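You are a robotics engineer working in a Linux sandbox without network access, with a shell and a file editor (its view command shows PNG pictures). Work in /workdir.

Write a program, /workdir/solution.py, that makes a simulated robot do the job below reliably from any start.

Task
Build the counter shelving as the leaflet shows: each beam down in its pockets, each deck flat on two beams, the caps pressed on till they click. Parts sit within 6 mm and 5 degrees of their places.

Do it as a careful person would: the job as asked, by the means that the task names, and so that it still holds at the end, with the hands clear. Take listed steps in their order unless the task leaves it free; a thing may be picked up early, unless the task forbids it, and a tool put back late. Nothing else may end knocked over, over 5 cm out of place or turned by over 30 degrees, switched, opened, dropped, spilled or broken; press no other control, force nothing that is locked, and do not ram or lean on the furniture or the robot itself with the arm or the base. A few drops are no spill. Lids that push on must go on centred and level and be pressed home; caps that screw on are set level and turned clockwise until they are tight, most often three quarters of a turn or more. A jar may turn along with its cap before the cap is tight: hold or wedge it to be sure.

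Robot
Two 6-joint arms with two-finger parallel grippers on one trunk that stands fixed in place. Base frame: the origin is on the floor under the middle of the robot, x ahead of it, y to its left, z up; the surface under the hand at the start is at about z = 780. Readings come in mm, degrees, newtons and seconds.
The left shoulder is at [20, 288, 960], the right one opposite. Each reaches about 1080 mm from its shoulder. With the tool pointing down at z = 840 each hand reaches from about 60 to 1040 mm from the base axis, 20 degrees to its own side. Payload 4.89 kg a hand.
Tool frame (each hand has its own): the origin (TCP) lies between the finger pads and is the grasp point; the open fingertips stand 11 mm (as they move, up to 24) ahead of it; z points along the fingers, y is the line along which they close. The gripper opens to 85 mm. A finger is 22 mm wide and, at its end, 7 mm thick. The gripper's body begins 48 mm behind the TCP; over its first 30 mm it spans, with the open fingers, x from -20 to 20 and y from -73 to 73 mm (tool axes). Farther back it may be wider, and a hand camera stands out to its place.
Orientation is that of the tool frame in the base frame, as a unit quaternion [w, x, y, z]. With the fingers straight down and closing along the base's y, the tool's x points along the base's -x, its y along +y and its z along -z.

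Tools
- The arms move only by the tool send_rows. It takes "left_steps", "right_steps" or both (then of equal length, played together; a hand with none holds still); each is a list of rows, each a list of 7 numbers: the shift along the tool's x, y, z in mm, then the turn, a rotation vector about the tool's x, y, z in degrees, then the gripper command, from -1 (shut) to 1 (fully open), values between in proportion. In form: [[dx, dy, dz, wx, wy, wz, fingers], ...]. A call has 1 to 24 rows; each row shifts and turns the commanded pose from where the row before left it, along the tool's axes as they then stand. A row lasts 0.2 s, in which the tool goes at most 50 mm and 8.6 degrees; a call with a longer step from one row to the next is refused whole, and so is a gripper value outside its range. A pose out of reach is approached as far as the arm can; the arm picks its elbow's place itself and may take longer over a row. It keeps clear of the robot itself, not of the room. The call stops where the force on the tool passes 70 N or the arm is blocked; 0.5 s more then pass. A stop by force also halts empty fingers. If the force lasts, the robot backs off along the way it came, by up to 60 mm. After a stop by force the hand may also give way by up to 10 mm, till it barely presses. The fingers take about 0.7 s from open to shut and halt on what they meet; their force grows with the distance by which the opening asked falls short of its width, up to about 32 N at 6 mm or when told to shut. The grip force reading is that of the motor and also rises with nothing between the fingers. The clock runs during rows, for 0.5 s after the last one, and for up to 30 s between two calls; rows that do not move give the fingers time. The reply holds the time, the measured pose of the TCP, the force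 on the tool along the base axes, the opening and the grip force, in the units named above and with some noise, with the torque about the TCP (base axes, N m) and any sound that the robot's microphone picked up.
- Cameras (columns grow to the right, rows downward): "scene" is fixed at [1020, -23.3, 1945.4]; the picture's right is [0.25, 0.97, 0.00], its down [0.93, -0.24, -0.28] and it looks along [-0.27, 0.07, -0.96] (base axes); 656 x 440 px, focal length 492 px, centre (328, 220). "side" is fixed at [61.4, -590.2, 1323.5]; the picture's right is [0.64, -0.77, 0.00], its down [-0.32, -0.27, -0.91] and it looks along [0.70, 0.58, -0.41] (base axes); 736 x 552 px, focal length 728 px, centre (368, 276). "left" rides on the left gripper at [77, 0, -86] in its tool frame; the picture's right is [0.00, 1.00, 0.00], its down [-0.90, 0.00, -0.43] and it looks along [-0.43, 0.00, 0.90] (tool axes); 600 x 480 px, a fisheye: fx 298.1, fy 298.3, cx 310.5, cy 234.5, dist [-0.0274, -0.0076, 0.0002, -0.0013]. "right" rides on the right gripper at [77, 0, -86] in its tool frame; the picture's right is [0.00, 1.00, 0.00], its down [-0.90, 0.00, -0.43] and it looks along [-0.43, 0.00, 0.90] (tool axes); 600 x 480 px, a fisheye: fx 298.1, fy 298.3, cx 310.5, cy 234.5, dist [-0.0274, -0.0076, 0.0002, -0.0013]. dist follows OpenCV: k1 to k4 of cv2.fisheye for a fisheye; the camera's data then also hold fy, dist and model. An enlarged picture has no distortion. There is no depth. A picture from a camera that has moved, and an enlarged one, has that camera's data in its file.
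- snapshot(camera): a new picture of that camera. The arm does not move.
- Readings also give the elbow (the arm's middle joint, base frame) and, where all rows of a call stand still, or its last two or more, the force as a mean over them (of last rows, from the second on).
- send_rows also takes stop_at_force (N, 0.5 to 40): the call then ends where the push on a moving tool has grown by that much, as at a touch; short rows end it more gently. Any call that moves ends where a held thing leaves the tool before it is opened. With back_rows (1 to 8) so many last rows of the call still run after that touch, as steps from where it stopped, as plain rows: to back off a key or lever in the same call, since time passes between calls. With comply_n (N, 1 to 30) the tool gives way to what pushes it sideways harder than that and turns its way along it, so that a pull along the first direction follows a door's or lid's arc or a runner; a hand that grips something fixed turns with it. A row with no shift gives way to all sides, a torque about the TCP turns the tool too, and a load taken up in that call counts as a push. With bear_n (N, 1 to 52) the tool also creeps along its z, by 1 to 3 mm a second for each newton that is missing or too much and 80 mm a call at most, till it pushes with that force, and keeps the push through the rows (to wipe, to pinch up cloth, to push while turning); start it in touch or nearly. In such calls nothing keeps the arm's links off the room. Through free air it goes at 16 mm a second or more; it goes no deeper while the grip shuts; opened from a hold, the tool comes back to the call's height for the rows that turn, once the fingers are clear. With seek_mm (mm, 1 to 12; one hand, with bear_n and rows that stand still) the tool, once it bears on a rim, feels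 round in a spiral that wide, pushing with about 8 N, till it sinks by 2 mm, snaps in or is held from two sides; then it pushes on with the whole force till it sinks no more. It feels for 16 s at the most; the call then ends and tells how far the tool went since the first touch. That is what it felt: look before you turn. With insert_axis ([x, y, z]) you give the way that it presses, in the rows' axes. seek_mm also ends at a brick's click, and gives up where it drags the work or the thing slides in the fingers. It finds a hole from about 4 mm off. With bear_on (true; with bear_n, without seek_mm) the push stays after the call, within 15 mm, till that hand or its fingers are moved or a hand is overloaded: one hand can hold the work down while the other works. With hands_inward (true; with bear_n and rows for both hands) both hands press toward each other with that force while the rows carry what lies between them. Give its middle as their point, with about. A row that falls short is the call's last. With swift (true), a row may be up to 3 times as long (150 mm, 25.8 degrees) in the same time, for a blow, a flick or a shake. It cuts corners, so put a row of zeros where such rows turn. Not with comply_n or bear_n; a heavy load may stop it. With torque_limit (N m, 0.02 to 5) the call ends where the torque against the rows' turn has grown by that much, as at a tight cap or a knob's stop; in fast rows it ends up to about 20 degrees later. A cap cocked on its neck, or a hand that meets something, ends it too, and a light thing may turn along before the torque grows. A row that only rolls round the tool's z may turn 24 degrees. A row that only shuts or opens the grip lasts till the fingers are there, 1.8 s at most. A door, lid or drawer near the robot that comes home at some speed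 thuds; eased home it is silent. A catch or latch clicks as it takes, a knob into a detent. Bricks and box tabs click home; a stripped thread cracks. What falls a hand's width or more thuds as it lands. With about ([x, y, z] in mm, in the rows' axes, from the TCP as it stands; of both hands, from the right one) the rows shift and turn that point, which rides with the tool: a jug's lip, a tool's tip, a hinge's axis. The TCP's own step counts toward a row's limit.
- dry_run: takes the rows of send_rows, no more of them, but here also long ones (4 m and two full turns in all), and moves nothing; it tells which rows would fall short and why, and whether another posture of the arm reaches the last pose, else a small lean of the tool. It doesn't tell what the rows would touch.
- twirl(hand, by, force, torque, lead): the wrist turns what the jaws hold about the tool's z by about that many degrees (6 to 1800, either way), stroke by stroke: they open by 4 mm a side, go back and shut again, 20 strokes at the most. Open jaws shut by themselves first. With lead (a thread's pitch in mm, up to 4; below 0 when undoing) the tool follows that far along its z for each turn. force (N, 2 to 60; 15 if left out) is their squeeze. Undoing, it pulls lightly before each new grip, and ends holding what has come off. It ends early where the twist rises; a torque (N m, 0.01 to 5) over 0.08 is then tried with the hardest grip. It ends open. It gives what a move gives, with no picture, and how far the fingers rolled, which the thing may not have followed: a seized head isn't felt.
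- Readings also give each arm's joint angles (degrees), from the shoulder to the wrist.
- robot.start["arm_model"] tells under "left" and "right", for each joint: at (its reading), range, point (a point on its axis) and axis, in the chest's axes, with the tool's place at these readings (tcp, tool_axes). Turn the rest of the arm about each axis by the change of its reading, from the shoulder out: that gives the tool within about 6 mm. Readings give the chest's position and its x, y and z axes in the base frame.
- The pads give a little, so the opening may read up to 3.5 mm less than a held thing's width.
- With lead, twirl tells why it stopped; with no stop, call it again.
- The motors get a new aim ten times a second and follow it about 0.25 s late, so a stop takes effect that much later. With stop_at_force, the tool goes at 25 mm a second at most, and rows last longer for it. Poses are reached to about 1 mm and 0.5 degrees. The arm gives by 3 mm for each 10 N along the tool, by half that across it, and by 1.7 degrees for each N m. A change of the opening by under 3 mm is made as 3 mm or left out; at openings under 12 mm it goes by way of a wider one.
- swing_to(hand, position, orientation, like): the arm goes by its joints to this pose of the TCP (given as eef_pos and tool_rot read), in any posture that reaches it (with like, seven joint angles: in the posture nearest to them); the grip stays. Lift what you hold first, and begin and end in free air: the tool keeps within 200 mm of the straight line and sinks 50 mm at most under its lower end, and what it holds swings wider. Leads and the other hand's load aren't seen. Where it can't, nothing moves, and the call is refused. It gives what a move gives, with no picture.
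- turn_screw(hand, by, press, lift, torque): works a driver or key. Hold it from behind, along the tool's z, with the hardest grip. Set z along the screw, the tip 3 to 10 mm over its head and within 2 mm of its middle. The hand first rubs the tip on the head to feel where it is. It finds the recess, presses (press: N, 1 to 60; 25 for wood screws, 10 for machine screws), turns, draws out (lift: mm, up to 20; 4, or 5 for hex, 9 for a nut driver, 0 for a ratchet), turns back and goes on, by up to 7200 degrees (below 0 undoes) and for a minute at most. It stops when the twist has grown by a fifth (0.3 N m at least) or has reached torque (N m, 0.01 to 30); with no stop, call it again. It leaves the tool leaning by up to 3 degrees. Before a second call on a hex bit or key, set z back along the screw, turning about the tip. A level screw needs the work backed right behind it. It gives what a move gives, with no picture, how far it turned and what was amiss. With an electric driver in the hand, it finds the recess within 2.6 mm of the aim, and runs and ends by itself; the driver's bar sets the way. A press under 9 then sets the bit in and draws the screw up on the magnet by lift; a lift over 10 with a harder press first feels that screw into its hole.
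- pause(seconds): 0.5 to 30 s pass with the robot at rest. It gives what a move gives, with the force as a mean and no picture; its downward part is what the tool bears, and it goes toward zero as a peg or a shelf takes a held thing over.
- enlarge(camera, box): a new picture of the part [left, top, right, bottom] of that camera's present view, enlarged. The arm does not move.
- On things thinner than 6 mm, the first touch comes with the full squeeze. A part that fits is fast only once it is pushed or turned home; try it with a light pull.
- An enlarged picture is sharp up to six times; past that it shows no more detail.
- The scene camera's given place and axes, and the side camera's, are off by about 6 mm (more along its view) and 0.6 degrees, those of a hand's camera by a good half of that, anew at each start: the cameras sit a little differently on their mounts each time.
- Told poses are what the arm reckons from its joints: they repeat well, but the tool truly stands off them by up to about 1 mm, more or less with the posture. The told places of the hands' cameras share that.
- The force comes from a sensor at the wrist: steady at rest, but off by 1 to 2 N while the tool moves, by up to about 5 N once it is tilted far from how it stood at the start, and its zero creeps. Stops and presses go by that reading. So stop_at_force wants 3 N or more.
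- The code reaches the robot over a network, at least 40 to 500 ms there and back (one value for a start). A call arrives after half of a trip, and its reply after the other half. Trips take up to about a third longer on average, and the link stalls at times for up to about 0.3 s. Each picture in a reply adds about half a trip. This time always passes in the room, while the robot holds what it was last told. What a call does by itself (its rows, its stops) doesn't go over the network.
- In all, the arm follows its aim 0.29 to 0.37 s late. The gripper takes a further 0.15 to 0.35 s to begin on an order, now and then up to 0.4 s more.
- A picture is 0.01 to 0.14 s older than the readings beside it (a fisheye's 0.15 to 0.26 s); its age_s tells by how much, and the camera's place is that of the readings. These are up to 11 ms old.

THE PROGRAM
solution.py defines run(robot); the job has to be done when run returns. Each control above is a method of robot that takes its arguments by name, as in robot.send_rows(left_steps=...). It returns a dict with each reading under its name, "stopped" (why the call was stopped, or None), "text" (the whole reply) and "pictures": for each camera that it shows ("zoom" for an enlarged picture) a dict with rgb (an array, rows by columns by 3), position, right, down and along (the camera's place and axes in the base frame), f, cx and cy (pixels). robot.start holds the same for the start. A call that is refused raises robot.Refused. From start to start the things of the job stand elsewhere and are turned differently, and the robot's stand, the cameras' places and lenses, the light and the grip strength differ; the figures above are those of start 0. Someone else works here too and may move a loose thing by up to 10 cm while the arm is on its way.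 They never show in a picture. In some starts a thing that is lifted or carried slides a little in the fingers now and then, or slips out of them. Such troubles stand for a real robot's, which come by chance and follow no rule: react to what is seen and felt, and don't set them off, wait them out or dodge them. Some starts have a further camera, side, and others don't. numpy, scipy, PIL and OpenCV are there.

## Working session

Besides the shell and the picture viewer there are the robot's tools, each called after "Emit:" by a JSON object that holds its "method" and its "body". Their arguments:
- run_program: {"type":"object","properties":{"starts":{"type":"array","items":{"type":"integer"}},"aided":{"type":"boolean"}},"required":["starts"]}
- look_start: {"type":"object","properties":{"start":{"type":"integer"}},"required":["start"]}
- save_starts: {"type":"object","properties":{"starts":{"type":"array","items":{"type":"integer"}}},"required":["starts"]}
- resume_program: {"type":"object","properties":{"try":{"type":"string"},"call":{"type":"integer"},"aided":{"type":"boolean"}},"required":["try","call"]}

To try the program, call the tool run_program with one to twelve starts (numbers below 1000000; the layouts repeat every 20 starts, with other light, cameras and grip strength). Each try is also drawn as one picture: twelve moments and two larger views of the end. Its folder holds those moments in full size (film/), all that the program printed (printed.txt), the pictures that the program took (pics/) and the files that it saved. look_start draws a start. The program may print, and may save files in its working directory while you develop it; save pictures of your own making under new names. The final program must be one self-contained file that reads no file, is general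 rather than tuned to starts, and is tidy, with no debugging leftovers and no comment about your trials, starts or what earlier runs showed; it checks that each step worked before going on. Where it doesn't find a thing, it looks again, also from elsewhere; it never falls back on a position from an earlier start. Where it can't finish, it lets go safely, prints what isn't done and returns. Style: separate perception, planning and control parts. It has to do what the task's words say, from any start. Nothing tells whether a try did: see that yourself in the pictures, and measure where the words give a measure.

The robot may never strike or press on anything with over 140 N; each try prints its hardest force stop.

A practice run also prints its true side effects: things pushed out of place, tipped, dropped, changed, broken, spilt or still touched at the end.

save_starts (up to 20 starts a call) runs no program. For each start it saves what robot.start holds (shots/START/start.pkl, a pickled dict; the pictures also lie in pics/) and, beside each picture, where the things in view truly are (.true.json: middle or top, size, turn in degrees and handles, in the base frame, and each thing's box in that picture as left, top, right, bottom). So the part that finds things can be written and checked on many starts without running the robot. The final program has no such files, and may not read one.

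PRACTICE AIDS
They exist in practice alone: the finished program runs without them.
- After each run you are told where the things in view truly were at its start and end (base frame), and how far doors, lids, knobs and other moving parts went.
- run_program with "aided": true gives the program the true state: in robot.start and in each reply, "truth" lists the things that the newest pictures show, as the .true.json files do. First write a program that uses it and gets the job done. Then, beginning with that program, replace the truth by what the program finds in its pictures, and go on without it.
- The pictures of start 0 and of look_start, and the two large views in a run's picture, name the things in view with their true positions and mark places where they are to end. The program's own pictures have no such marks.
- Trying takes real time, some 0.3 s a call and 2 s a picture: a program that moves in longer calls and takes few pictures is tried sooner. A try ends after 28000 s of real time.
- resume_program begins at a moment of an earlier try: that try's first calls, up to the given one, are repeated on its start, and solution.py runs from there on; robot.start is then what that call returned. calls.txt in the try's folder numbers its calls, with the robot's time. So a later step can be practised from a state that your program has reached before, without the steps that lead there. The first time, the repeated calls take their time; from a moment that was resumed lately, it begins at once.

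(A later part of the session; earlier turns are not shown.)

```bash
cd /workdir; cat src/h_plans.py src/i_views.py
```

```text
# ---------------------------------------------------------------- planning: the scene and the places of the parts

TABLE = Shape("table", [block((BENCH_EDGE, 900), (-1300, 1300), (-400, -MAT_THICKNESS))])
TRUNK = Shape("trunk", [block((-200, 150), (-600, 600), (0, 830))])
ACROSS = rot(Z, 90)
LONGEST_LEVER = 70.0


class Scene:
    """What is known of the bench: the fixtures, the loose parts and the parts already built in."""

    def __init__(self, tray, stand, base):
        self.tray, self.stand, self.base = tray, stand, base
        self.table = Thing(TABLE, pose((*tray.at[:2], TABLE_Z + MAT_THICKNESS), tray.T[:3, :3]))
        self.loose, self.built, self.clutter = [], {}, None

    def things(self, *without):
        every = [self.tray, self.stand, self.base, *self.loose, *self.built.values()]
        return [thing for thing in every if thing and not any(thing is other for other in without)]

    def solids(self, *without):
        return Solids([self.table, Thing(TRUNK, np.eye(4)), *self.things(*without)], self.clutter)

    def shelving(self):
        return [self.base, *self.built.values()]

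    def move_shelving(self, T):
        change = T @ inv(self.base.T)
        for thing in self.shelving():
            thing.T = change @ thing.T

    def posts_of(self, slot):
        """The standing posts that carry what goes into a slot, by their own slots."""
        return {other: post for other, post in self.built.items() if other.shape is POST and slot.shape is not POST
                and slot.i in (0, other.i) and slot.j in (0, other.j)}

    def seat(self, slot):
        """The pose of a slot, with the lean that its posts have."""
        local, posts = slot.local, self.posts_of(slot)
        if posts:
            up = (slot.local[2, 3] - POST_LENGTH / 2) * Z
            leans = np.array([apply(inv(self.base.T) @ post.T, up) - apply(other.local, up) for other, post in posts.items()])
            skew = 0.0 if slot.j else -np.mean(leans[:, 0] * [other.j for other in posts]) / SOCKET_Y
            local = pose(local[:3, 3] + leans.mean(0), rot(Z, math.degrees(skew)) @ local[:3, :3])
        return self.base.T @ local


class Slot:
    """The place of one part in the shelving. i tells front (-1) or rear (1), j right (-1) or left (1)."""

    def __init__(self, shape, i=0, j=0, level=0):
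        self.shape, self.i, self.j, self.level = shape, i, j, level
        floor = POCKET_FLOOR + level * LEVEL_PITCH
        height = {POST: POST_LENGTH / 2, BEAM: floor + BEAM_HEIGHT / 2, DECK: floor + BEAM_HEIGHT,
                  CAP: POST_LENGTH + CAP_ROOF - CAP_HEIGHT / 2}[shape]
        self.local = pose((i * SOCKET_X, j * SOCKET_Y, height), ACROSS)

    def __str__(self):
        words = [("front", "", "rear")[self.i + 1], ("right", "", "left")[self.j + 1], self.shape.kind]
        return " ".join(word for word in words if word) + (f" of level {self.level + 1}" if self.shape in (BEAM, DECK) else "")

    def routes(self):
        """Ways in, as shifts from the seat in the base plate's axes: from free air, over a hover, to the seat."""
        top = POST_LENGTH + 35 - self.local[2, 3]
        if self.shape is POST:
            return [[75 * Z, 41 * Z, 0 * Z]]
        if self.shape is DECK:
            return [[top * Z, 16 * Z, 0 * Z]]
        if self.shape is CAP:
            return [[65 * Z, 24 * Z, 0 * Z]]
        inward, over = -self.i * X, 26 * Z
        return [[36 * inward + max(top, 50) * Z, 36 * inward + over, 15 * inward + over, over, 0 * Z],
                [-70 * inward + over, -15 * inward + over, over, 0 * Z]]


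def leaflet():
    """The steps in the leaflet's order; the slots of one step may be filled in any order."""
    corners = [(1, 1), (1, -1), (-1, 1), (-1, -1)]
    steps = [[Slot(POST, i, j) for i, j in corners]]
    for level in range(3):
        steps += [[Slot(BEAM, i, 0, level) for i in (1, -1)], [Slot(DECK, 0, 0, level)]]
    return steps + [[Slot(CAP, i, j) for i, j in corners]]


# ---------------------------------------------------------------- planning: grasps

class Grasp:
    """A tool pose in a part's frame. A skew grasp turns the part as the fingers shut, to end as held."""

    def __init__(self, T, width, cost, spot, held=None, opening=None):
        self.T, self.width, self.cost, self.spot = T, width, cost, spot
        self.held = inv(T) if held is None else held
        self.opening = opening or width + 16

    def skewed(self, axis, degrees):
        about = pose(self.spot) @ pose(rotation=rot(axis, degrees)) @ pose(-self.spot)
        opening = self.opening + 24 * math.tan(math.radians(abs(degrees)))
        return Grasp(about @ self.T, self.width, self.cost + 10 + abs(degrees), self.spot, self.held, opening)


def pinches(closing, width, approaches, spots, bites, tilts, cost=0.0):
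    """Grasps whose pads reach a bite (mm) beyond a spot, for each tilt in the plane of the pads."""
    for approach, spot, bite, tilt, roll in itertools.product(approaches, spots, bites, tilts, (1, -1)):
        z = rot(closing, tilt) @ approach
        tip = spot + (bite - 11 * abs(math.sin(math.radians(tilt)))) * approach
        yield Grasp(pose(tip - fingertip(width) * z, axes_zy(z, roll * closing)), width,
                    cost + 0.6 * (max(bites) - bite) + 0.15 * min(np.linalg.norm(spot), 80) + 0.03 * abs(tilt), spot)


def both(*values):
    return sorted({sign * value for value in values for sign in (1, -1)})


@functools.lru_cache(None)
def grasps_of(shape):
    if shape is POST:
        spots, tilts = [z * Z for z in (-116, -100, -84, -28, -19, -10, 47, 56, 65, 117)], both(0, 15, 30, 42, 54)
        grasps = [*pinches(X, 20, (Y, -Y), spots, (5, 10), tilts),
                  *pinches(Y, 14, (X, -X), spots + [z * Z for z in (-55, 0, 20, 95)], (3, 9), tilts),
                  *pinches(Y, 14, [-Z], [125 * Z], [30], both(0, 15, 30, 45))]
    elif shape is BEAM:
        spots = [x * X for x in both(0, 12, 24, 45, 70)]
        grasps = [*pinches(Y, 8, [-Z], spots, (1, 7), both(0, 12, 24, 40)),
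                  *pinches(Y, 8, [Z], spots, (1, 7), both(0, 24)),
                  *pinches(Z, 22, (Y, -Y), spots, (2.5, 7), both(0, 12, 24), 10)]
    elif shape is DECK:
        grasps = [*pinches(X, 5, [-Z], [(0, y, 17) for y in both(0, 12, 24)], [9], both(0, 10, 20, 32, 45))]
    else:
        tilts = both(0, 15, 30, 45)
        grasps = [*pinches(Y, 20, (Z, -Z), [0 * Z], [5], tilts), *pinches(Y, 20, (X, -X), [0 * Z], (3, 9), tilts),
                  *pinches(X, 26, (Z, -Z), [0 * Z], [5], tilts, 2), *pinches(X, 26, (Y, -Y), [0 * Z], [6], tilts, 2),
                  *pinches(Z, 18, (X, -X, Y, -Y), [0 * Z], [6], tilts, 8)]
    own = Solids([Thing(shape, np.eye(4))])
    return [g for g in grasps if own.clearance(moved(g.T, hand_spheres(g.width + 4))) > 1.2]


@functools.lru_cache(None)
def skew_grasps_of(shape):
    length = Z if shape is POST else X
    skews = [g.skewed(axis, degrees) for g in grasps_of(shape) for degrees in both(15, 30)
             for axis in (length, np.cross(length, g.T[:3, 1])) if abs(g.T[:3, 1] @ length) < 0.5]
    own = Solids([Thing(shape, np.eye(4))])
    return [g for g in skews if own.clearance(moved(g.T, hand_spheres(round(g.opening)))) > 2.5]


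SIGHTS = {POST: [(0, 0, -132)], BEAM: [(s * 98, 0, -14) for s in (-1, 1)],
          DECK: [(s * 84, t * 40, -8) for s in (-1, 1) for t in (-1, 1)], CAP: [(0, 0, -22)]}


def sight_cost(shape, grasp):
    """Nothing if the hand's camera sees where the held part meets its seat."""
    points = apply(grasp.held, SIGHTS[shape])
    local = apply(inv(CAMERA_MOUNT), points)
    off = np.degrees(np.arctan2(np.linalg.norm(local[:, :2] * (0.8, 1), axis=1), local[:, 2]))
    off[Solids([Thing(hand_shape(grasp.width), np.eye(4))]).hide(CAMERA_MOUNT[:3, 3], points)] = 90
    return float(np.clip(2 * (off.min() - 36), 0, 20))


class Pick:
    """A way to take a part: the arm, the grasp, and the tool's poses before, at and after it."""

    def __init__(self, arm, part, grasp, cost):
        self.arm, self.part, self.grasp, self.cost = arm, part, grasp, cost
        self.back = self.lifts = None

    @property
    def T(self):
        return self.part.T @ self.grasp.T

    @property
    def firm(self):
        """Whether the fingers can hold the part against its weight without letting it swing."""
        return self.part.shape is not POST or np.linalg.norm((self.part.T[:3, :3] @ self.grasp.spot)[:2]) < LONGEST_LEVER


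class Placing:
    """A way to put a held part down: the part's poses along the route, and the slot if it has one."""

    def __init__(self, poses, cost, slot=None):
        self.poses, self.cost, self.slot = poses, cost, slot


def comfort_cost(q, kinematics):
    """Grows as a posture nears a joint's end, the stretched elbow or the wrist's dead point."""
    margin = np.minimum(q - kinematics.LOW, kinematics.HIGH - q)
    margin[4] = min(margin[4], q[4] - 14)
    return float(np.maximum(12 - margin, 0).sum())


def room_cost(room):
    return 1.5 * max(7 - room, 0) + 4 * max(2.5 - room, 0)


class Planner:
    """Chooses grasps and routes for one part among the other things of the scene."""

    def __init__(self, scene, part):
        self.scene, self.part = scene, part
        self.solids = scene.solids(part)
        self.near = Solids([t for t in scene.things(part) if t is not scene.tray] + [Thing(FITTINGS, scene.tray.T)], scene.clutter)
        self.floor = Solids([scene.table, Thing(MATS, scene.tray.T)])

    def space(self, arm, opening, load=None):
        return Space(arm.kinematics, self.solids, arm.parked_other, opening, load)

    def hand_room(self, T, opening):
        """The hand's clearance, where a finger's width over the table is as good as plenty."""
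        hand = moved(T, hand_spheres(round(opening)))
        low = self.floor.clearance(hand, 10)
        return min(self.near.clearance(hand, 10), 10 if low > 1 else low - 1)

    def picks(self, arms, grasps):
        """The grasps that an arm can reach and shut, cheapest first."""
        found = []
        for grasp in grasps:
            T = self.part.T @ grasp.T
            if T[2, 2] > 0.1 or T[2, 3] - 100 * T[2, 2] < TABLE_Z + 40:
                continue
            postures = [(arm, self.space(arm, 0).posture(T)) for arm in arms]
            postures = [(arm, q) for arm, q in postures if q is not None]
            room = self.hand_room(T, grasp.opening) if postures else -1
            room = min(room, self.hand_room(T, grasp.width)) if room > 0.5 else room
            if room > 0.5:
                cost = grasp.cost + room_cost(room) + 8 * max(0.6 + T[2, 2], 0)
                found += [Pick(arm, self.part, grasp, cost + comfort_cost(q, arm.kinematics)) for arm, q in postures]
        return sorted(found, key=lambda pick: pick.cost)

    def complete(self, pick):
        """Finds the way to the grasp and the way out with the part. Tells whether there are such."""
        if pick.lifts is None:
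            space, T = self.space(pick.arm, pick.grasp.opening), pick.T
            ways = [-T[:3, 2], unit(Z - T[:3, 2] - (Z @ T[:3, 1]) * T[:3, 1])]
            pick.back = next((70 * way for way in ways if self.passable(space, [T, shifted(T, 70 * way)], pick.grasp.opening, 0.5)), None)
            pick.lifts = [] if pick.back is None else self.way_out(pick)
        return bool(pick.lifts)

    def passable(self, space, poses, opening, need, load_need=None):
        """Whether the arm can follow straight lines through tool poses with that much room."""
        for A, B in zip(poses, poses[1:]):
            postures = space.line(A, B, 12.0)
            if postures is None or min(space.arm_room(q) for q in postures[::3] + postures[-1:]) < 3:
                return False
            for t in np.linspace(0, 1, len(postures)):
                T = blend(A, B, t)
                if self.hand_room(T, opening) < need or load_need is not None and t > 0 and space.load_room(T, 5) < load_need:
                    return False
        return True

    def way_out(self, pick):
        """Tool poses that bring the part from where it lies into free air."""
        T, grasp = pick.T, pick.grasp
        space = self.space(pick.arm, grasp.width, Thing(self.part.shape, grasp.held))
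        need = min(space.load_room(T), 0) - 0.7
        if need < -9:
            return []
        home = unit((pick.arm.shoulder - T[:3, 3]) * (1, 1, 0))
        along = (T @ grasp.held)[:3, 2 if self.part.shape is POST else 0]
        along = along * np.sign(along @ (T[:3, 3] - (T @ grasp.held)[:3, 3] - 100 * T[:3, 2]))
        routes = [[60 * Z], [15 * Z, 60 * Z + 25 * home], [10 * Z, 50 * Z + 60 * home]]
        for far in (30, 70, 120, 180, 250):
            for way in (along, home, -Y, Y, unit(home - Y), unit(home + Y)):
                routes += [[up * Z, up * Z + far * way, 60 * Z + far * way + 20 * home] for up in (4, 18, 45)]
        for route in routes:
            poses = [shifted(T, shift) for shift in route]
            if space.load_room(poses[-1], 10) > 8 and all(space.load_room(P, 5) > need for P in poses) \
                    and self.passable(space, [T, *poses], grasp.width, 0.3, need):
                pick.cost += 0.04 * np.linalg.norm(route[-1])
                return poses
        return []

    def placing(self, arm, grasp, poses, cost, slot=None):
        """The placing through these poses of the part, if hand and arm have room for it; else None."""
        tools, opening = [P @ inv(grasp.held) for P in poses], grasp.width + 12
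        space = self.space(arm, opening)
        q = space.posture(tools[-1])
        room = -1 if q is None else self.hand_room(tools[-1], opening)
        if room < 1 or not self.passable(space, tools, grasp.width, 2.0 if slot else 0.5):
            return None
        if not self.passable(space, [tools[-1], tools[-1] @ pose(-30 * Z)], opening, 1):
            return None
        return Placing(poses, cost + room_cost(room) + comfort_cost(q, arm.kinematics), slot)

    def insertions(self, arm, grasp, slots):
        for rank, slot in enumerate(slots):
            seat = self.scene.seat(slot)
            for symmetry, route in itertools.product(slot.shape.symmetries, slot.routes()):
                poses = [shifted(seat, self.scene.base.T[:3, :3] @ shift) @ symmetry for shift in route]
                placing = self.placing(arm, grasp, poses, 7 * rank + sight_cost(slot.shape, grasp), slot)
                if placing:
                    yield placing

    def direct(self, picks, slots):
        """The best pair of a pick and an insertion with the same grasp, or None."""
        best, lowest = None, np.inf
        for pick in sorted((pick for pick in picks if pick.firm), key=lambda pick: pick.cost + sight_cost(self.part.shape, pick.grasp)):
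            if pick.cost + sight_cost(self.part.shape, pick.grasp) >= lowest:
                break
            placing = min(self.insertions(pick.arm, pick.grasp, slots), key=lambda p: p.cost, default=None)
            if placing and pick.cost + placing.cost < lowest and self.complete(pick):
                best, lowest = (pick, placing), pick.cost + placing.cost
        return best


# ---------------------------------------------------------------- planning: viewpoints

# For the left hand, mirrored for the right: the eye, the place on the bench that it looks at, and its roll.
OVERVIEW = [((640, -40, 1180), (790, 240), 45), ((660, 110, 1170), (790, 100), 0), ((690, 420, 1170), (820, 380), -5),
            ((760, 660, 1140), (830, 350), -60), ((870, 540, 1150), (990, 210), -65), ((780, 280, 1200), (970, 260), 0)]
OVERVIEW_CROP, BENCH_MIDDLE = [130, 5, 490, 355], 75.0
WATCHED = {POST: [(s * 11, t * 8, z) for s in (-1, 1) for t in (-1, 1) for z in (-128, -60, 0)],
           BEAM: [(x, 0, z) for x in both(40, 75, 92) for z in (-11, 11)],
           DECK: [(x, y, 4) for x in both(0, 80) for y in both(44)], CAP: padded((0, 0, -4), 12)}
VIEW_DISTANCE = {"post": 230.0, "beam": 200.0, "deck": 210.0, "cap": 170.0}


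def camera_aim(eye, target, roll):
    """The tool pose that puts the hand's camera at eye, with the target clear of the fingers."""
    z = unit(np.subtract(target, eye))
    y = unit(np.cross(z, rot(Z, roll) @ Y))
    return pose(eye, np.column_stack([np.cross(y, z), y, z]) @ rot(X, -13)) @ inv(CAMERA_MOUNT)


def overview_postures(space, side):
    s = 1 if side == "left" else -1
    for (x, y, z), (target_x, target_y), roll in OVERVIEW:
        T = camera_aim((x, BENCH_MIDDLE + s * y, z), (target_x, BENCH_MIDDLE + s * target_y, TABLE_Z + 10), s * roll)
        postures = (space.posture(shifted(T, back * unit((-1, 0.3 * s, 0)))) for back in (0, 30, 60, 100))
        yield from itertools.islice((q for q in postures if q is not None and q[2] > 20), 1)


def new_side(eyes):
    """Rates ways of looking: from above, and apart from the earlier ones."""
    return lambda way, target: 0.3 * max(angle_between(way, Z) - 30, 0) + sum(
        1.2 * max(32 - angle_between(way, eye - target), 0) for eye in eyes)


def along_level(axis):
    """Rates ways of looking: along a level axis from either end, and from a little above."""
    return lambda way, target: 0.4 * min(angle_between(way, sign * axis + 0.45 * Z) for sign in (1, -1))


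def viewpoints(space, start, points, hiders, distance, rating):
    """Postures from which the hand's camera sees most of the points, best first, with their costs."""
    target, options = points.mean(0), []
    for height, bearing, far in itertools.product((82, 65, 48, 32, 18), range(0, 360, 30), (0, 70, 150)):
        way = rot(Z, bearing) @ rot(Y, -height) @ X
        eye = target + (distance + far) * way
        seen = 1 - hiders.hide(eye, points).mean()
        cost = 100 * (1 - seen) + 0.12 * far + rating(way, target)
        for roll in (-90, -45, 0, 45, 90, 180) if seen > 0.1 else ():
            q = space.posture(camera_aim(eye, target, roll))
            if q is not None:
                options.append((cost + 0.02 * sweep(start, q) + comfort_cost(q, space.kinematics), q))
    return ((cost, q) for cost, q in sorted(options, key=lambda option: option[0]) if space.room(q) > 14)
```

```bash
cd /workdir; cat src/k_arm.py src/m_watch.py src/n_handle.py src/p_job.py
```

```text
# ---------------------------------------------------------------- control: arms and cameras

class Trouble(Exception):
    """A step didn't go as planned."""


class Arm:
    """Turns tool poses into rows, and keeps track of the commanded pose and of what the hand holds."""

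    def __init__(self, rig, side):
        self.rig, self.side = rig, side
        self.kinematics = Kinematics(side, rig.robot.start)
        self.aim, self.opening, self.load = self.T, min(self.width, MAX_OPENING), None
        self.shoulder = self.kinematics.base * self.kinematics.flip
        resting = pose((400, 450 if side == "left" else -450, TABLE_Z + 370), np.diag([-1.0, 1.0, -1.0]))
        self.resting = next(q for q in self.kinematics.inverse(resting) if q[4] > 0)

    def reading(self, name):
        return np.array(self.rig.reply[f"{self.side}_{name}"], float)

    @property
    def T(self):
        w, x, y, z = self.reading("tool_rot")
        return pose(self.reading("eef_pos"), Rotation.from_quat([x, y, z, w]).as_matrix())

    @property
    def q(self):
        return self.reading("joint angles")[[0, 1, 3, 4, 5, 6]]

    @property
    def force(self):
        return self.reading("ft_force")

    @property
    def width(self):
        return float(self.reading("grip_width"))

    @property
    def other(self):
        return self.rig.arms["left" if self.side == "right" else "right"]

    def held(self):
        return Thing(self.load.shape, self.T @ self.load.T)

    def hand(self, T=None):
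        return Thing(hand_shape(max(round(self.width), 0)), self.T if T is None else T)

    def sees(self, point):
        """Whether the hand itself leaves its camera a clear line to a point."""
        return not Solids([self.hand()]).hide((self.T @ CAMERA_MOUNT)[:3, 3], point[None])[0]

    def spheres(self, q):
        T, joints = self.kinematics.chain(q)
        load = [moved(T, self.load.spheres()[::3])] if self.load else []
        return np.vstack([*link_spheres(joints), moved(T, hand_spheres(round(MAX_OPENING))[::4]), *load])

    def parked_other(self):
        return self.other.spheres(self.other.resting)

    def space(self, solids):
        return Space(self.kinematics, solids, self.other.spheres(self.other.q), self.width, self.load)

    def go(self, q, solids, speed=45.0):
        """Goes round the solids to a posture. Tells whether there was a way."""
        points = self.space(solids).path(self.q, q)
        if points:
            self.follow(points, speed)
        return bool(points)

    def park(self, solids):
        if sweep(self.q, self.resting) > 30 and not self.go(self.resting, solids):
            raise Trouble(f"the {self.side} arm has no way back")

    def send(self, poses, **options):
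        """Goes through the poses, a row each. Returns why it was stopped, or None."""
        fingers = 2 * self.opening / MAX_OPENING - 1
        for first in range(0, len(poses), 24):
            chunk = [self.aim, *poses[first:first + 24]]
            steps = [inv(a) @ b for a, b in zip(chunk, chunk[1:])]
            rows = [[*np.round(s[:3, 3], 3).tolist(), *np.round(turn_of(s[:3, :3]), 4).tolist(), fingers] for s in steps]
            stopped = self.rig.call("send_rows", **{self.side + "_steps": rows}, **options)["stopped"]
            self.aim = self.T if stopped else chunk[-1]
            if stopped:
                return stopped
        return None

    def follow(self, points, speed=45.0, settle=2):
        """Moves through postures, easing in and out. speed is in mm per row."""
        fine = [self.kinematics.forward(a + (b - a) * t) for a, b in zip(points, points[1:])
                for t in np.linspace(0, 1, 2 + int(sweep(a, b) / 4))[1:]]
        steps = [gap(a, b) for a, b in zip([self.aim] + fine, fine)]
        rows = np.cumsum([max(d / speed, a / min(7.4, speed / 3)) for d, a in steps])
        marks = np.r_[0.5, np.linspace(0.5, rows[-1] - 0.4, 1 + math.ceil(max(rows[-1] - 0.9, 0)))[1:]]
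        poses = [fine[min(i, len(fine) - 1)] for i in np.searchsorted(rows, marks)] + [fine[-1]] * (1 + settle)
        stopped = self.send(poses)
        if stopped:
            raise Trouble(f"the {self.side} arm was stopped: {stopped}")
        if gap(self.T, self.aim)[0] > 3:
            self.aim = self.T

    def straight(self, T, speed=20.0, settle=0, **options):
        """Moves the tool along a line. Returns why it was stopped, or None."""
        distance, angle = gap(self.aim, T)
        count = max(1, math.ceil(max(distance / speed, angle / min(7.0, speed / 2))))
        return self.send([blend(self.aim, T, (i + 1) / count) for i in range(count)] + [T] * settle, **options)

    def reach(self, T, speed=20.0, settle=2, **options):
        """As straight, but makes up for the offset between the commanded and the measured pose."""
        return self.straight(pose(T[:3, 3] + self.aim[:3, 3] - self.T[:3, 3], T[:3, :3] @ self.T[:3, :3].T @ self.aim[:3, :3]),
                             speed, settle, **options)

    def rest(self, rows=3):
        self.send([self.aim] * rows)

    def set_opening(self, opening):
        self.opening = float(np.clip(opening, 0, MAX_OPENING))
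        self.send([self.aim])


class Rig:
    """The robot's arms and cameras, and its latest readings."""

    def __init__(self, robot):
        self.robot, self.reply = robot, robot.start
        self.arms = {side: Arm(self, side) for side in ("right", "left")}
        self.cameras = {name: Camera(p) for name, p in robot.start["pictures"].items()}

    def call(self, control, **arguments):
        try:
            self.reply = getattr(self.robot, control)(**arguments)
        except self.robot.Refused as refusal:
            raise Trouble(f"{control} was refused: {refusal}") from refusal
        return self.reply

    def picture(self, name, crop):
        zoom = self.robot.enlarge(camera=name, box=crop)["pictures"]["zoom"]
        return View(zoom, self.cameras[name], [arm.hand() for arm in self.arms.values()], self.arms[name].width)

    def picture_of(self, arm, points):
        """An enlarged picture of those points that a hand's camera has in view, or None."""
        camera = self.cameras[arm.side]
        crop = camera.crop(apply(inv(arm.T @ CAMERA_MOUNT @ camera.correction), points))
        return crop and self.picture(arm.side, crop)


# ---------------------------------------------------------------- control: keeping the scene up to date

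COUNTS = {POST: 4, BEAM: 6, DECK: 3, CAP: 4}
FLIPS = {POST: [np.eye(4), pose(rotation=rot(Y, 180))], BEAM: [np.eye(4), pose(rotation=rot(X, 180))], DECK: [np.eye(4)], CAP: [np.eye(4)]}
UNKNOWN_BENCH = Shape("bench", [block((560, 1500), (-1200, 1200), (0, TABLE_Z + 265))])


class Lookout:
    """Moves the hands' cameras about and keeps the scene true to what they show."""

    def __init__(self, rig):
        self.rig, self.scene = rig, None

    def solids(self):
        return self.scene.solids() if self.scene else Solids([Thing(UNKNOWN_BENCH, np.eye(4)), Thing(TRUNK, np.eye(4))])

    def overview(self, sides=("right", "left")):
        views = []
        for arm in (self.rig.arms[side] for side in sides):
            arm.other.park(self.solids())
            for q in overview_postures(arm.space(self.solids()), arm.side):
                if arm.go(q, self.solids()):
                    views.append(self.rig.picture(arm.side, OVERVIEW_CROP))
        return views

    def survey(self):
        """Calibrates the cameras and finds everything on the bench."""
        for arm in self.rig.arms.values():
            arm.straight(shifted(arm.aim, max(TABLE_Z + 370 - arm.aim[2, 3], 0) * Z), 40.0)
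        views = self.overview()
        calibrate(views)
        learn_table_tone(views)
        stand = find_stand(views)
        known = [stand] if stand else []
        tray = find_tray(views, known)
        base = tray and find_base(views, known, shifted(tray.T, PLATE_THICKNESS * Z))
        if not base:
            raise Trouble("the base plate wasn't found")
        scene = Scene(tray, stand, base)
        for shape in COUNTS:
            scene.loose += find_parts(shape, views, scene.things(), COUNTS[shape])
        scene.clutter, self.scene = Clutter(views, scene.things(), tray), scene

    def missing(self, shape):
        return COUNTS[shape] - sum(thing.shape is shape for thing in self.scene.things())

    def view(self, arms, points, distance, earlier=(), subject=None):
        """A picture of some points from the best new side that one of the arms can reach, or None."""
        hiders, options = Solids(self.scene.things(subject)), []
        for arm in arms:
            space = Space(arm.kinematics, self.solids(), arm.parked_other, arm.opening, arm.load)
            found = viewpoints(space, arm.q, points, hiders, distance, new_side([view.eye for view in earlier]))
            options += [(cost, arm, q) for cost, q in itertools.islice(found, 3)]
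        for _, arm, q in sorted(options, key=lambda option: option[0]):
            arm.other.park(self.solids())
            if arm.go(q, self.solids()):
                return self.rig.picture_of(arm, padded(points, 28))
        return None

    def views(self, arms, points, distance, count, subject=None):
        views = []
        for _ in range(count):
            views += filter(None, [self.view(arms, points, distance, views, subject)])
        return views

    def inspect(self, part, arm):
        """Looks closely at a loose part. Tells whether it lies where it was thought to."""
        points = part.spheres()[::1 + len(part.shape.spheres) // 24, :3]
        views = self.views([arm], points, VIEW_DISTANCE[part.shape.kind], 2, part)
        others = self.scene.things(part)
        tries = [fit(part, views, others), fit_part(part.shape, part.T, views, others)]
        merits = [merit(tried, views, others) for tried in tries]
        log("inspect", part.shape.kind, part.at, merits, [gap(t.T, part.T) for t in tries])
        if max(merits) > 0.45:
            part.T = tries[int(merits[1] > merits[0] + 0.01)].T
            self.refresh(views, part)
            return True
        self.scene.loose.remove(part)
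        self.search_near(part.at, part.shape, views)
        return False

    def refresh(self, views, *without):
        """Fits the loose parts that these views show well, and forgets those that have gone."""
        for part in [part for part in self.scene.loose if not any(part is other for other in without)]:
            others = self.scene.things(part)
            shown = [len(s.edges) for s in sightings_of(part, views, others)]
            if sum(shown) > 0.3 * len(part.shape.edges):
                fitted = fit(part, views, others, slack=np.array([3.0, 3.0, 3.0, 4.0, 4.0, 4.0]))
                if fitted.score > 0.55 and len(shown) > 1:
                    part.T = fitted.T
                elif fitted.score < 0.35 and colour_share(part, views, others) < 0.4:
                    log("gone", part.shape.kind, part.at, fitted.score)
                    self.scene.loose.remove(part)

    def search_near(self, place, shape, views=()):
        """Looks for missing parts within a good hand's length of a place."""
        points = place * (1, 1, 0) + sheet((-150, 150), (-150, 150), 75) + (TABLE_Z + 30) * Z
        views = [*views, *self.views(list(self.rig.arms.values()), points, 330.0, 3)]
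        self.refresh(views)
        low, high = np.maximum(place - 260, BENCH[0]), np.minimum(place + 260, BENCH[1])
        for kind in sorted(COUNTS, key=lambda kind: kind is not shape):
            if self.missing(kind) > 0:
                self.scene.loose += find_parts(kind, views, self.scene.things(), self.missing(kind),
                                               np.r_[low[:2], TABLE_Z], np.r_[high[:2], TABLE_Z + 63])

    def glance(self, part, arm):
        """A last look at a part from just before the grasp. Tells whether it is still there."""
        views, others = self.pictures_of(arm, padded(part.spheres()[:, :3], 20)), self.scene.things(part)
        if shown_edges(part, views, others) < 25:
            return True
        fitted = fit(part, views, others, (4, 2, 1), np.full(6, 1.5))
        log("glance", fitted.score, fitted.support, fitted.at - part.at, gap(fitted.T, part.T)[1])
        if fitted.score > 0.4:
            part.T = fitted.T
        return fitted.score > 0.4

    def watch(self, arm, tools, points):
        """Sets the other hand's camera beside the way that an arm is about to go. Tells whether it could."""
        helper, solids = arm.other, self.solids()
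        postures = filter(lambda q: q is not None, (arm.space(solids).posture(T) for T in tools))
        swept = np.vstack([arm.spheres(q) for q in (arm.q, *postures)]) + (0, 0, 0, 12)
        hiders = Solids([*self.scene.things(), arm.hand(tools[-1])])
        space = Space(helper.kinematics, solids, swept, helper.width)
        found = viewpoints(space, helper.q, points, hiders, 300.0, along_level(unit(tools[-1][:3, 1] * (1, 1, 0) - 0.01 * X)))
        return any(helper.go(q, solids) for _, q in itertools.islice(found, 3))

    def find_load(self, arm, views):
        """Fits the part in a hand to pictures. It is taken to have kept its place unless they show otherwise."""
        held, others = arm.held(), self.scene.things()
        closing = np.abs(arm.load.T[1, :3]) > 0.7
        loose, tight = np.r_[np.where(closing, 1.5, 8.0), np.where(closing, 10.0, 1.0)], np.r_[[1.0] * 3, np.where(closing, 0.05, 0.5)]
        side_on = shown_edges(held, [view for view in views if view.camera is not self.rig.cameras[arm.side]], others) > 20
        best = fit(held, views, others, (4, 3, 1.5, 1), loose if side_on or held.shape in (POST, DECK) else tight)
        if best.score < 0.7:
            slips = [arm.T @ pose((x, 0, z + 12), rot(Y, turn)) @ pose(-12 * Z) @ arm.load.T
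                     for turn in both(0, 5, 11, 20, 30) for x, z in ((0, 0), (7, 0), (-7, 0), (0, 7))]
            other = best_fit([Thing(held.shape, T) for T in slips], views, others, (6, 4, 2, 1), loose)
            best = other if other.score > best.score + (0.03 if side_on else 0.25) else best
        log("load", len(views), side_on, best.score, best.support, inv(held.T) @ best.T)
        if best.score < 0.3:
            raise Trouble(f"the {held.shape.kind} isn't seen in the {arm.side} hand")
        arm.load.T = inv(arm.T) @ best.T

    def find_shelving(self, views, side_views=(), hiders=()):
        """Fits the shelving to a hand's pictures, ties the other hand's to it, and finds the lean of each post."""
        scene = self.scene
        others = [*scene.things(*scene.shelving()), *hiders]
        for group in (views, side_views):
            whole = joined(scene.shelving())
            if shown_edges(whole, group, others) < 35:
                log("shelving not in view")
                continue
            whole = fit(whole, group, others, (5, 3, 1.5, 1), np.array([3.0, 3.0, 1.5, 0.2, 0.2, 0.7]))
            log("shelving", whole.score, whole.support, inv(scene.base.T) @ whole.T)
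            if whole.score < 0.35:
                raise Trouble("the shelving isn't where it was")
            if group is views:
                scene.move_shelving(whole.T)
            for view in group:
                view.registration = scene.base.T @ inv(whole.T) @ view.registration
        for slot, post in scene.built.items():
            if slot.shape is POST:
                fitted = fit(post, [*views, *side_views], [*scene.things(post), *hiders], (3, 1.5, 1), np.array([0.7, 0.7, 0.3, 0.3, 0.3, 0.3]))
                if fitted.score > 0.5 and fitted.support > 25:
                    post.T = fitted.T
                log("  post", slot.i, slot.j, fitted.score, fitted.support, apply(inv(scene.base.T) @ post.T, 125 * Z) - apply(slot.local, 125 * Z))

    def pictures_of(self, arm, *groups):
        """A picture from where the hand stands of each group of points that its camera can see."""
        pictures = (self.rig.picture_of(arm, points) for points in groups)
        return [picture for picture in pictures if picture]


# ---------------------------------------------------------------- control: handling parts

class Handler:
    """Takes parts, and puts them down or builds them in."""

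    def __init__(self, rig, lookout):
        self.rig, self.lookout = rig, lookout

    @property
    def scene(self):
        return self.lookout.scene

    def travel(self, arm, T):
        solids = self.scene.solids()
        arm.other.park(solids)
        q = arm.space(solids).posture(T)
        if q is None or not arm.go(q, solids):
            raise Trouble(f"the {arm.side} arm has no way there")

    def take(self, pick):
        arm, part, grasp, planned = pick.arm, pick.part, pick.grasp, pick.T
        self.travel(arm, shifted(planned, pick.back))
        arm.set_opening(grasp.opening)
        if not self.lookout.glance(part, arm):
            raise Trouble(f"a {part.shape.kind} has moved")
        T = pose(pick.T[:3, 3], pick.T[:3, :3])
        arm.reach(shifted(T, 0.35 * pick.back), 14.0)
        stopped = arm.reach(T, 5.0, stop_at_force=6)
        log("approach", stopped, inv(T) @ arm.T, arm.force)
        if stopped and gap(arm.T, T)[0] > 3:
            raise Trouble(f"the fingers met something on the way to a {part.shape.kind}")
        arm.set_opening(0)
        log("shut", arm.width, grasp.width, arm.force, arm.reading("gripper_force"))
        if not -4.0 < arm.width - grasp.width < 2.0:
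            raise Trouble(f"the fingers didn't shut on a {part.shape.kind}")
        self.scene.loose.remove(part)
        arm.load = Thing(part.shape, grasp.held)
        for P in pick.lifts:
            if arm.straight(shifted(P, T[:3, 3] - planned[:3, 3]), 5.0, stop_at_force=15):
                raise Trouble(f"a {part.shape.kind} caught on something")
        arm.rest()
        log("lifted", arm.width, arm.force)
        self.lookout.find_load(arm, self.lookout.pictures_of(arm, padded(arm.held().spheres()[:, :3], 25)))

    def look_at_work(self, arm, watched, close):
        """Pictures of the shelving and the held part, by the working hand and by the one that watches."""
        whole, spots = [thing.corners() for thing in self.scene.shelving()], []
        if arm.load:
            held = arm.held()
            whole.append(padded(held.spheres()[::4, :3], 15))
            spots = [padded(spot, 22) for spot in apply(held.T, SIGHTS[held.shape]) if close and arm.sees(spot)]
        return (self.lookout.pictures_of(arm, np.vstack(whole), *spots[:1]),
                self.lookout.pictures_of(arm.other, np.vstack(whole)) if watched else [])

    def align(self, arm, slot, offset, watched, close):
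        """Brings the held part to a pose given from its seat, going by the hands' cameras."""
        for _ in range(3):
            views, side_views = self.look_at_work(arm, watched, close)
            self.lookout.find_shelving(views, side_views, [arm.held()])
            self.lookout.find_load(arm, views + side_views)
            goal = self.scene.seat(slot) @ offset
            distance, angle = gap(arm.held().T, goal)
            log("align", goal[:3, 3] - arm.held().at, angle)
            if arm.reach(goal @ inv(arm.load.T), 4.0, stop_at_force=6):
                raise Trouble(f"the {slot} met something on its way in")
            if distance < 2.5 and angle < 1.5:
                return

    def insert(self, arm, placing):
        slot = placing.slot
        offsets = [inv(self.scene.seat(slot)) @ P for P in placing.poses]
        tools = [P @ inv(arm.load.T) for P in placing.poses]
        self.travel(arm, tools[0])
        points = np.vstack([apply(placing.poses[k], WATCHED[slot.shape]) for k in (0, -2, -1)])
        watched = self.lookout.watch(arm, [tools[-1] @ pose(-45 * Z), *tools], points)
        log("watched", watched, (arm.other.T @ CAMERA_MOUNT)[:3, 3] - placing.poses[-1][:3, 3])
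        self.align(arm, slot, offsets[0], watched, False)
        for offset in offsets[1:-1]:
            if arm.reach(self.scene.seat(slot) @ offset @ inv(arm.load.T), 5.0, stop_at_force=6):
                raise Trouble(f"the {slot} met something on its way in")
            self.align(arm, slot, offset, watched, True)
        seat = self.scene.seat(slot) @ offsets[-1]
        for force in (6, 12, 20):
            stopped = arm.reach(shifted(seat, -4 * Z) @ inv(arm.load.T), 3.0, 1, stop_at_force=force)
            log("descend", force, bool(stopped), arm.held().at - seat[:3, 3], arm.force, arm.reading("wrist_torque"))
            if arm.held().at[2] - seat[2, 3] < 2:
                break
        self.release(arm)
        views, side_views = self.look_at_work(arm, watched, False)
        part = Thing(slot.shape, seat)
        self.lookout.find_shelving(views, side_views, [part])
        seat = self.scene.seat(slot) @ offsets[-1]
        part = fit(Thing(slot.shape, seat), views + side_views, self.scene.things(), (6, 3, 1.5, 1))
        log("SEATED", slot, part.score, part.support, inv(seat) @ part.T)
        self.scene.built[slot] = Thing(slot.shape, seat)

    def release(self, arm):
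        arm.set_opening(arm.width + 14)
        arm.load = None
        arm.straight(arm.aim @ pose(-45 * Z), 10.0, 2)


# ---------------------------------------------------------------- the job

class Job:
    def __init__(self, rig):
        self.rig, self.arms = rig, list(rig.arms.values())
        self.lookout = Lookout(rig)
        self.handler = Handler(rig, self.lookout)

    @property
    def scene(self):
        return self.lookout.scene

    def choose(self, slots):
        best = None
        for part in [part for part in self.scene.loose if part.shape is slots[0].shape]:
            planner = Planner(self.scene, part)
            plan = planner.direct(planner.picks(self.arms, grasps_of(part.shape)), slots)
            if plan and (not best or plan[0].cost + plan[1].cost < best[0].cost + best[1].cost):
                best = plan
        return best

    def fill(self, slots):
        pick, placing = self.choose(slots)
        part = pick.part
        if not self.lookout.inspect(part, pick.arm):
            return
        planner = Planner(self.scene, part)
        pick, placing = planner.direct(planner.picks(self.arms, grasps_of(part.shape)), slots)
        log("PLAN", part.shape.kind, part.T, pick.arm.side, pick.grasp.T, pick.cost, placing.slot, placing.cost)
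        try:
            self.handler.take(pick)
        except Trouble as trouble:
            log("TROUBLE", trouble)
            self.scene.loose.remove(part)
            self.lookout.search_near(part.at, part.shape)
            return
        checkpoint(self)
        arm = pick.arm
        grasp = Grasp(inv(arm.load.T), pick.grasp.width, 0, pick.grasp.spot)
        placing = min(planner.insertions(arm, grasp, slots), key=lambda p: p.cost)
        self.handler.insert(arm, placing)

    def build(self, steps):
        for step in steps:
            while slots := [slot for slot in step if not any(str(slot) == str(other) for other in self.scene.built)]:
                self.fill(slots)
                checkpoint(self)
```

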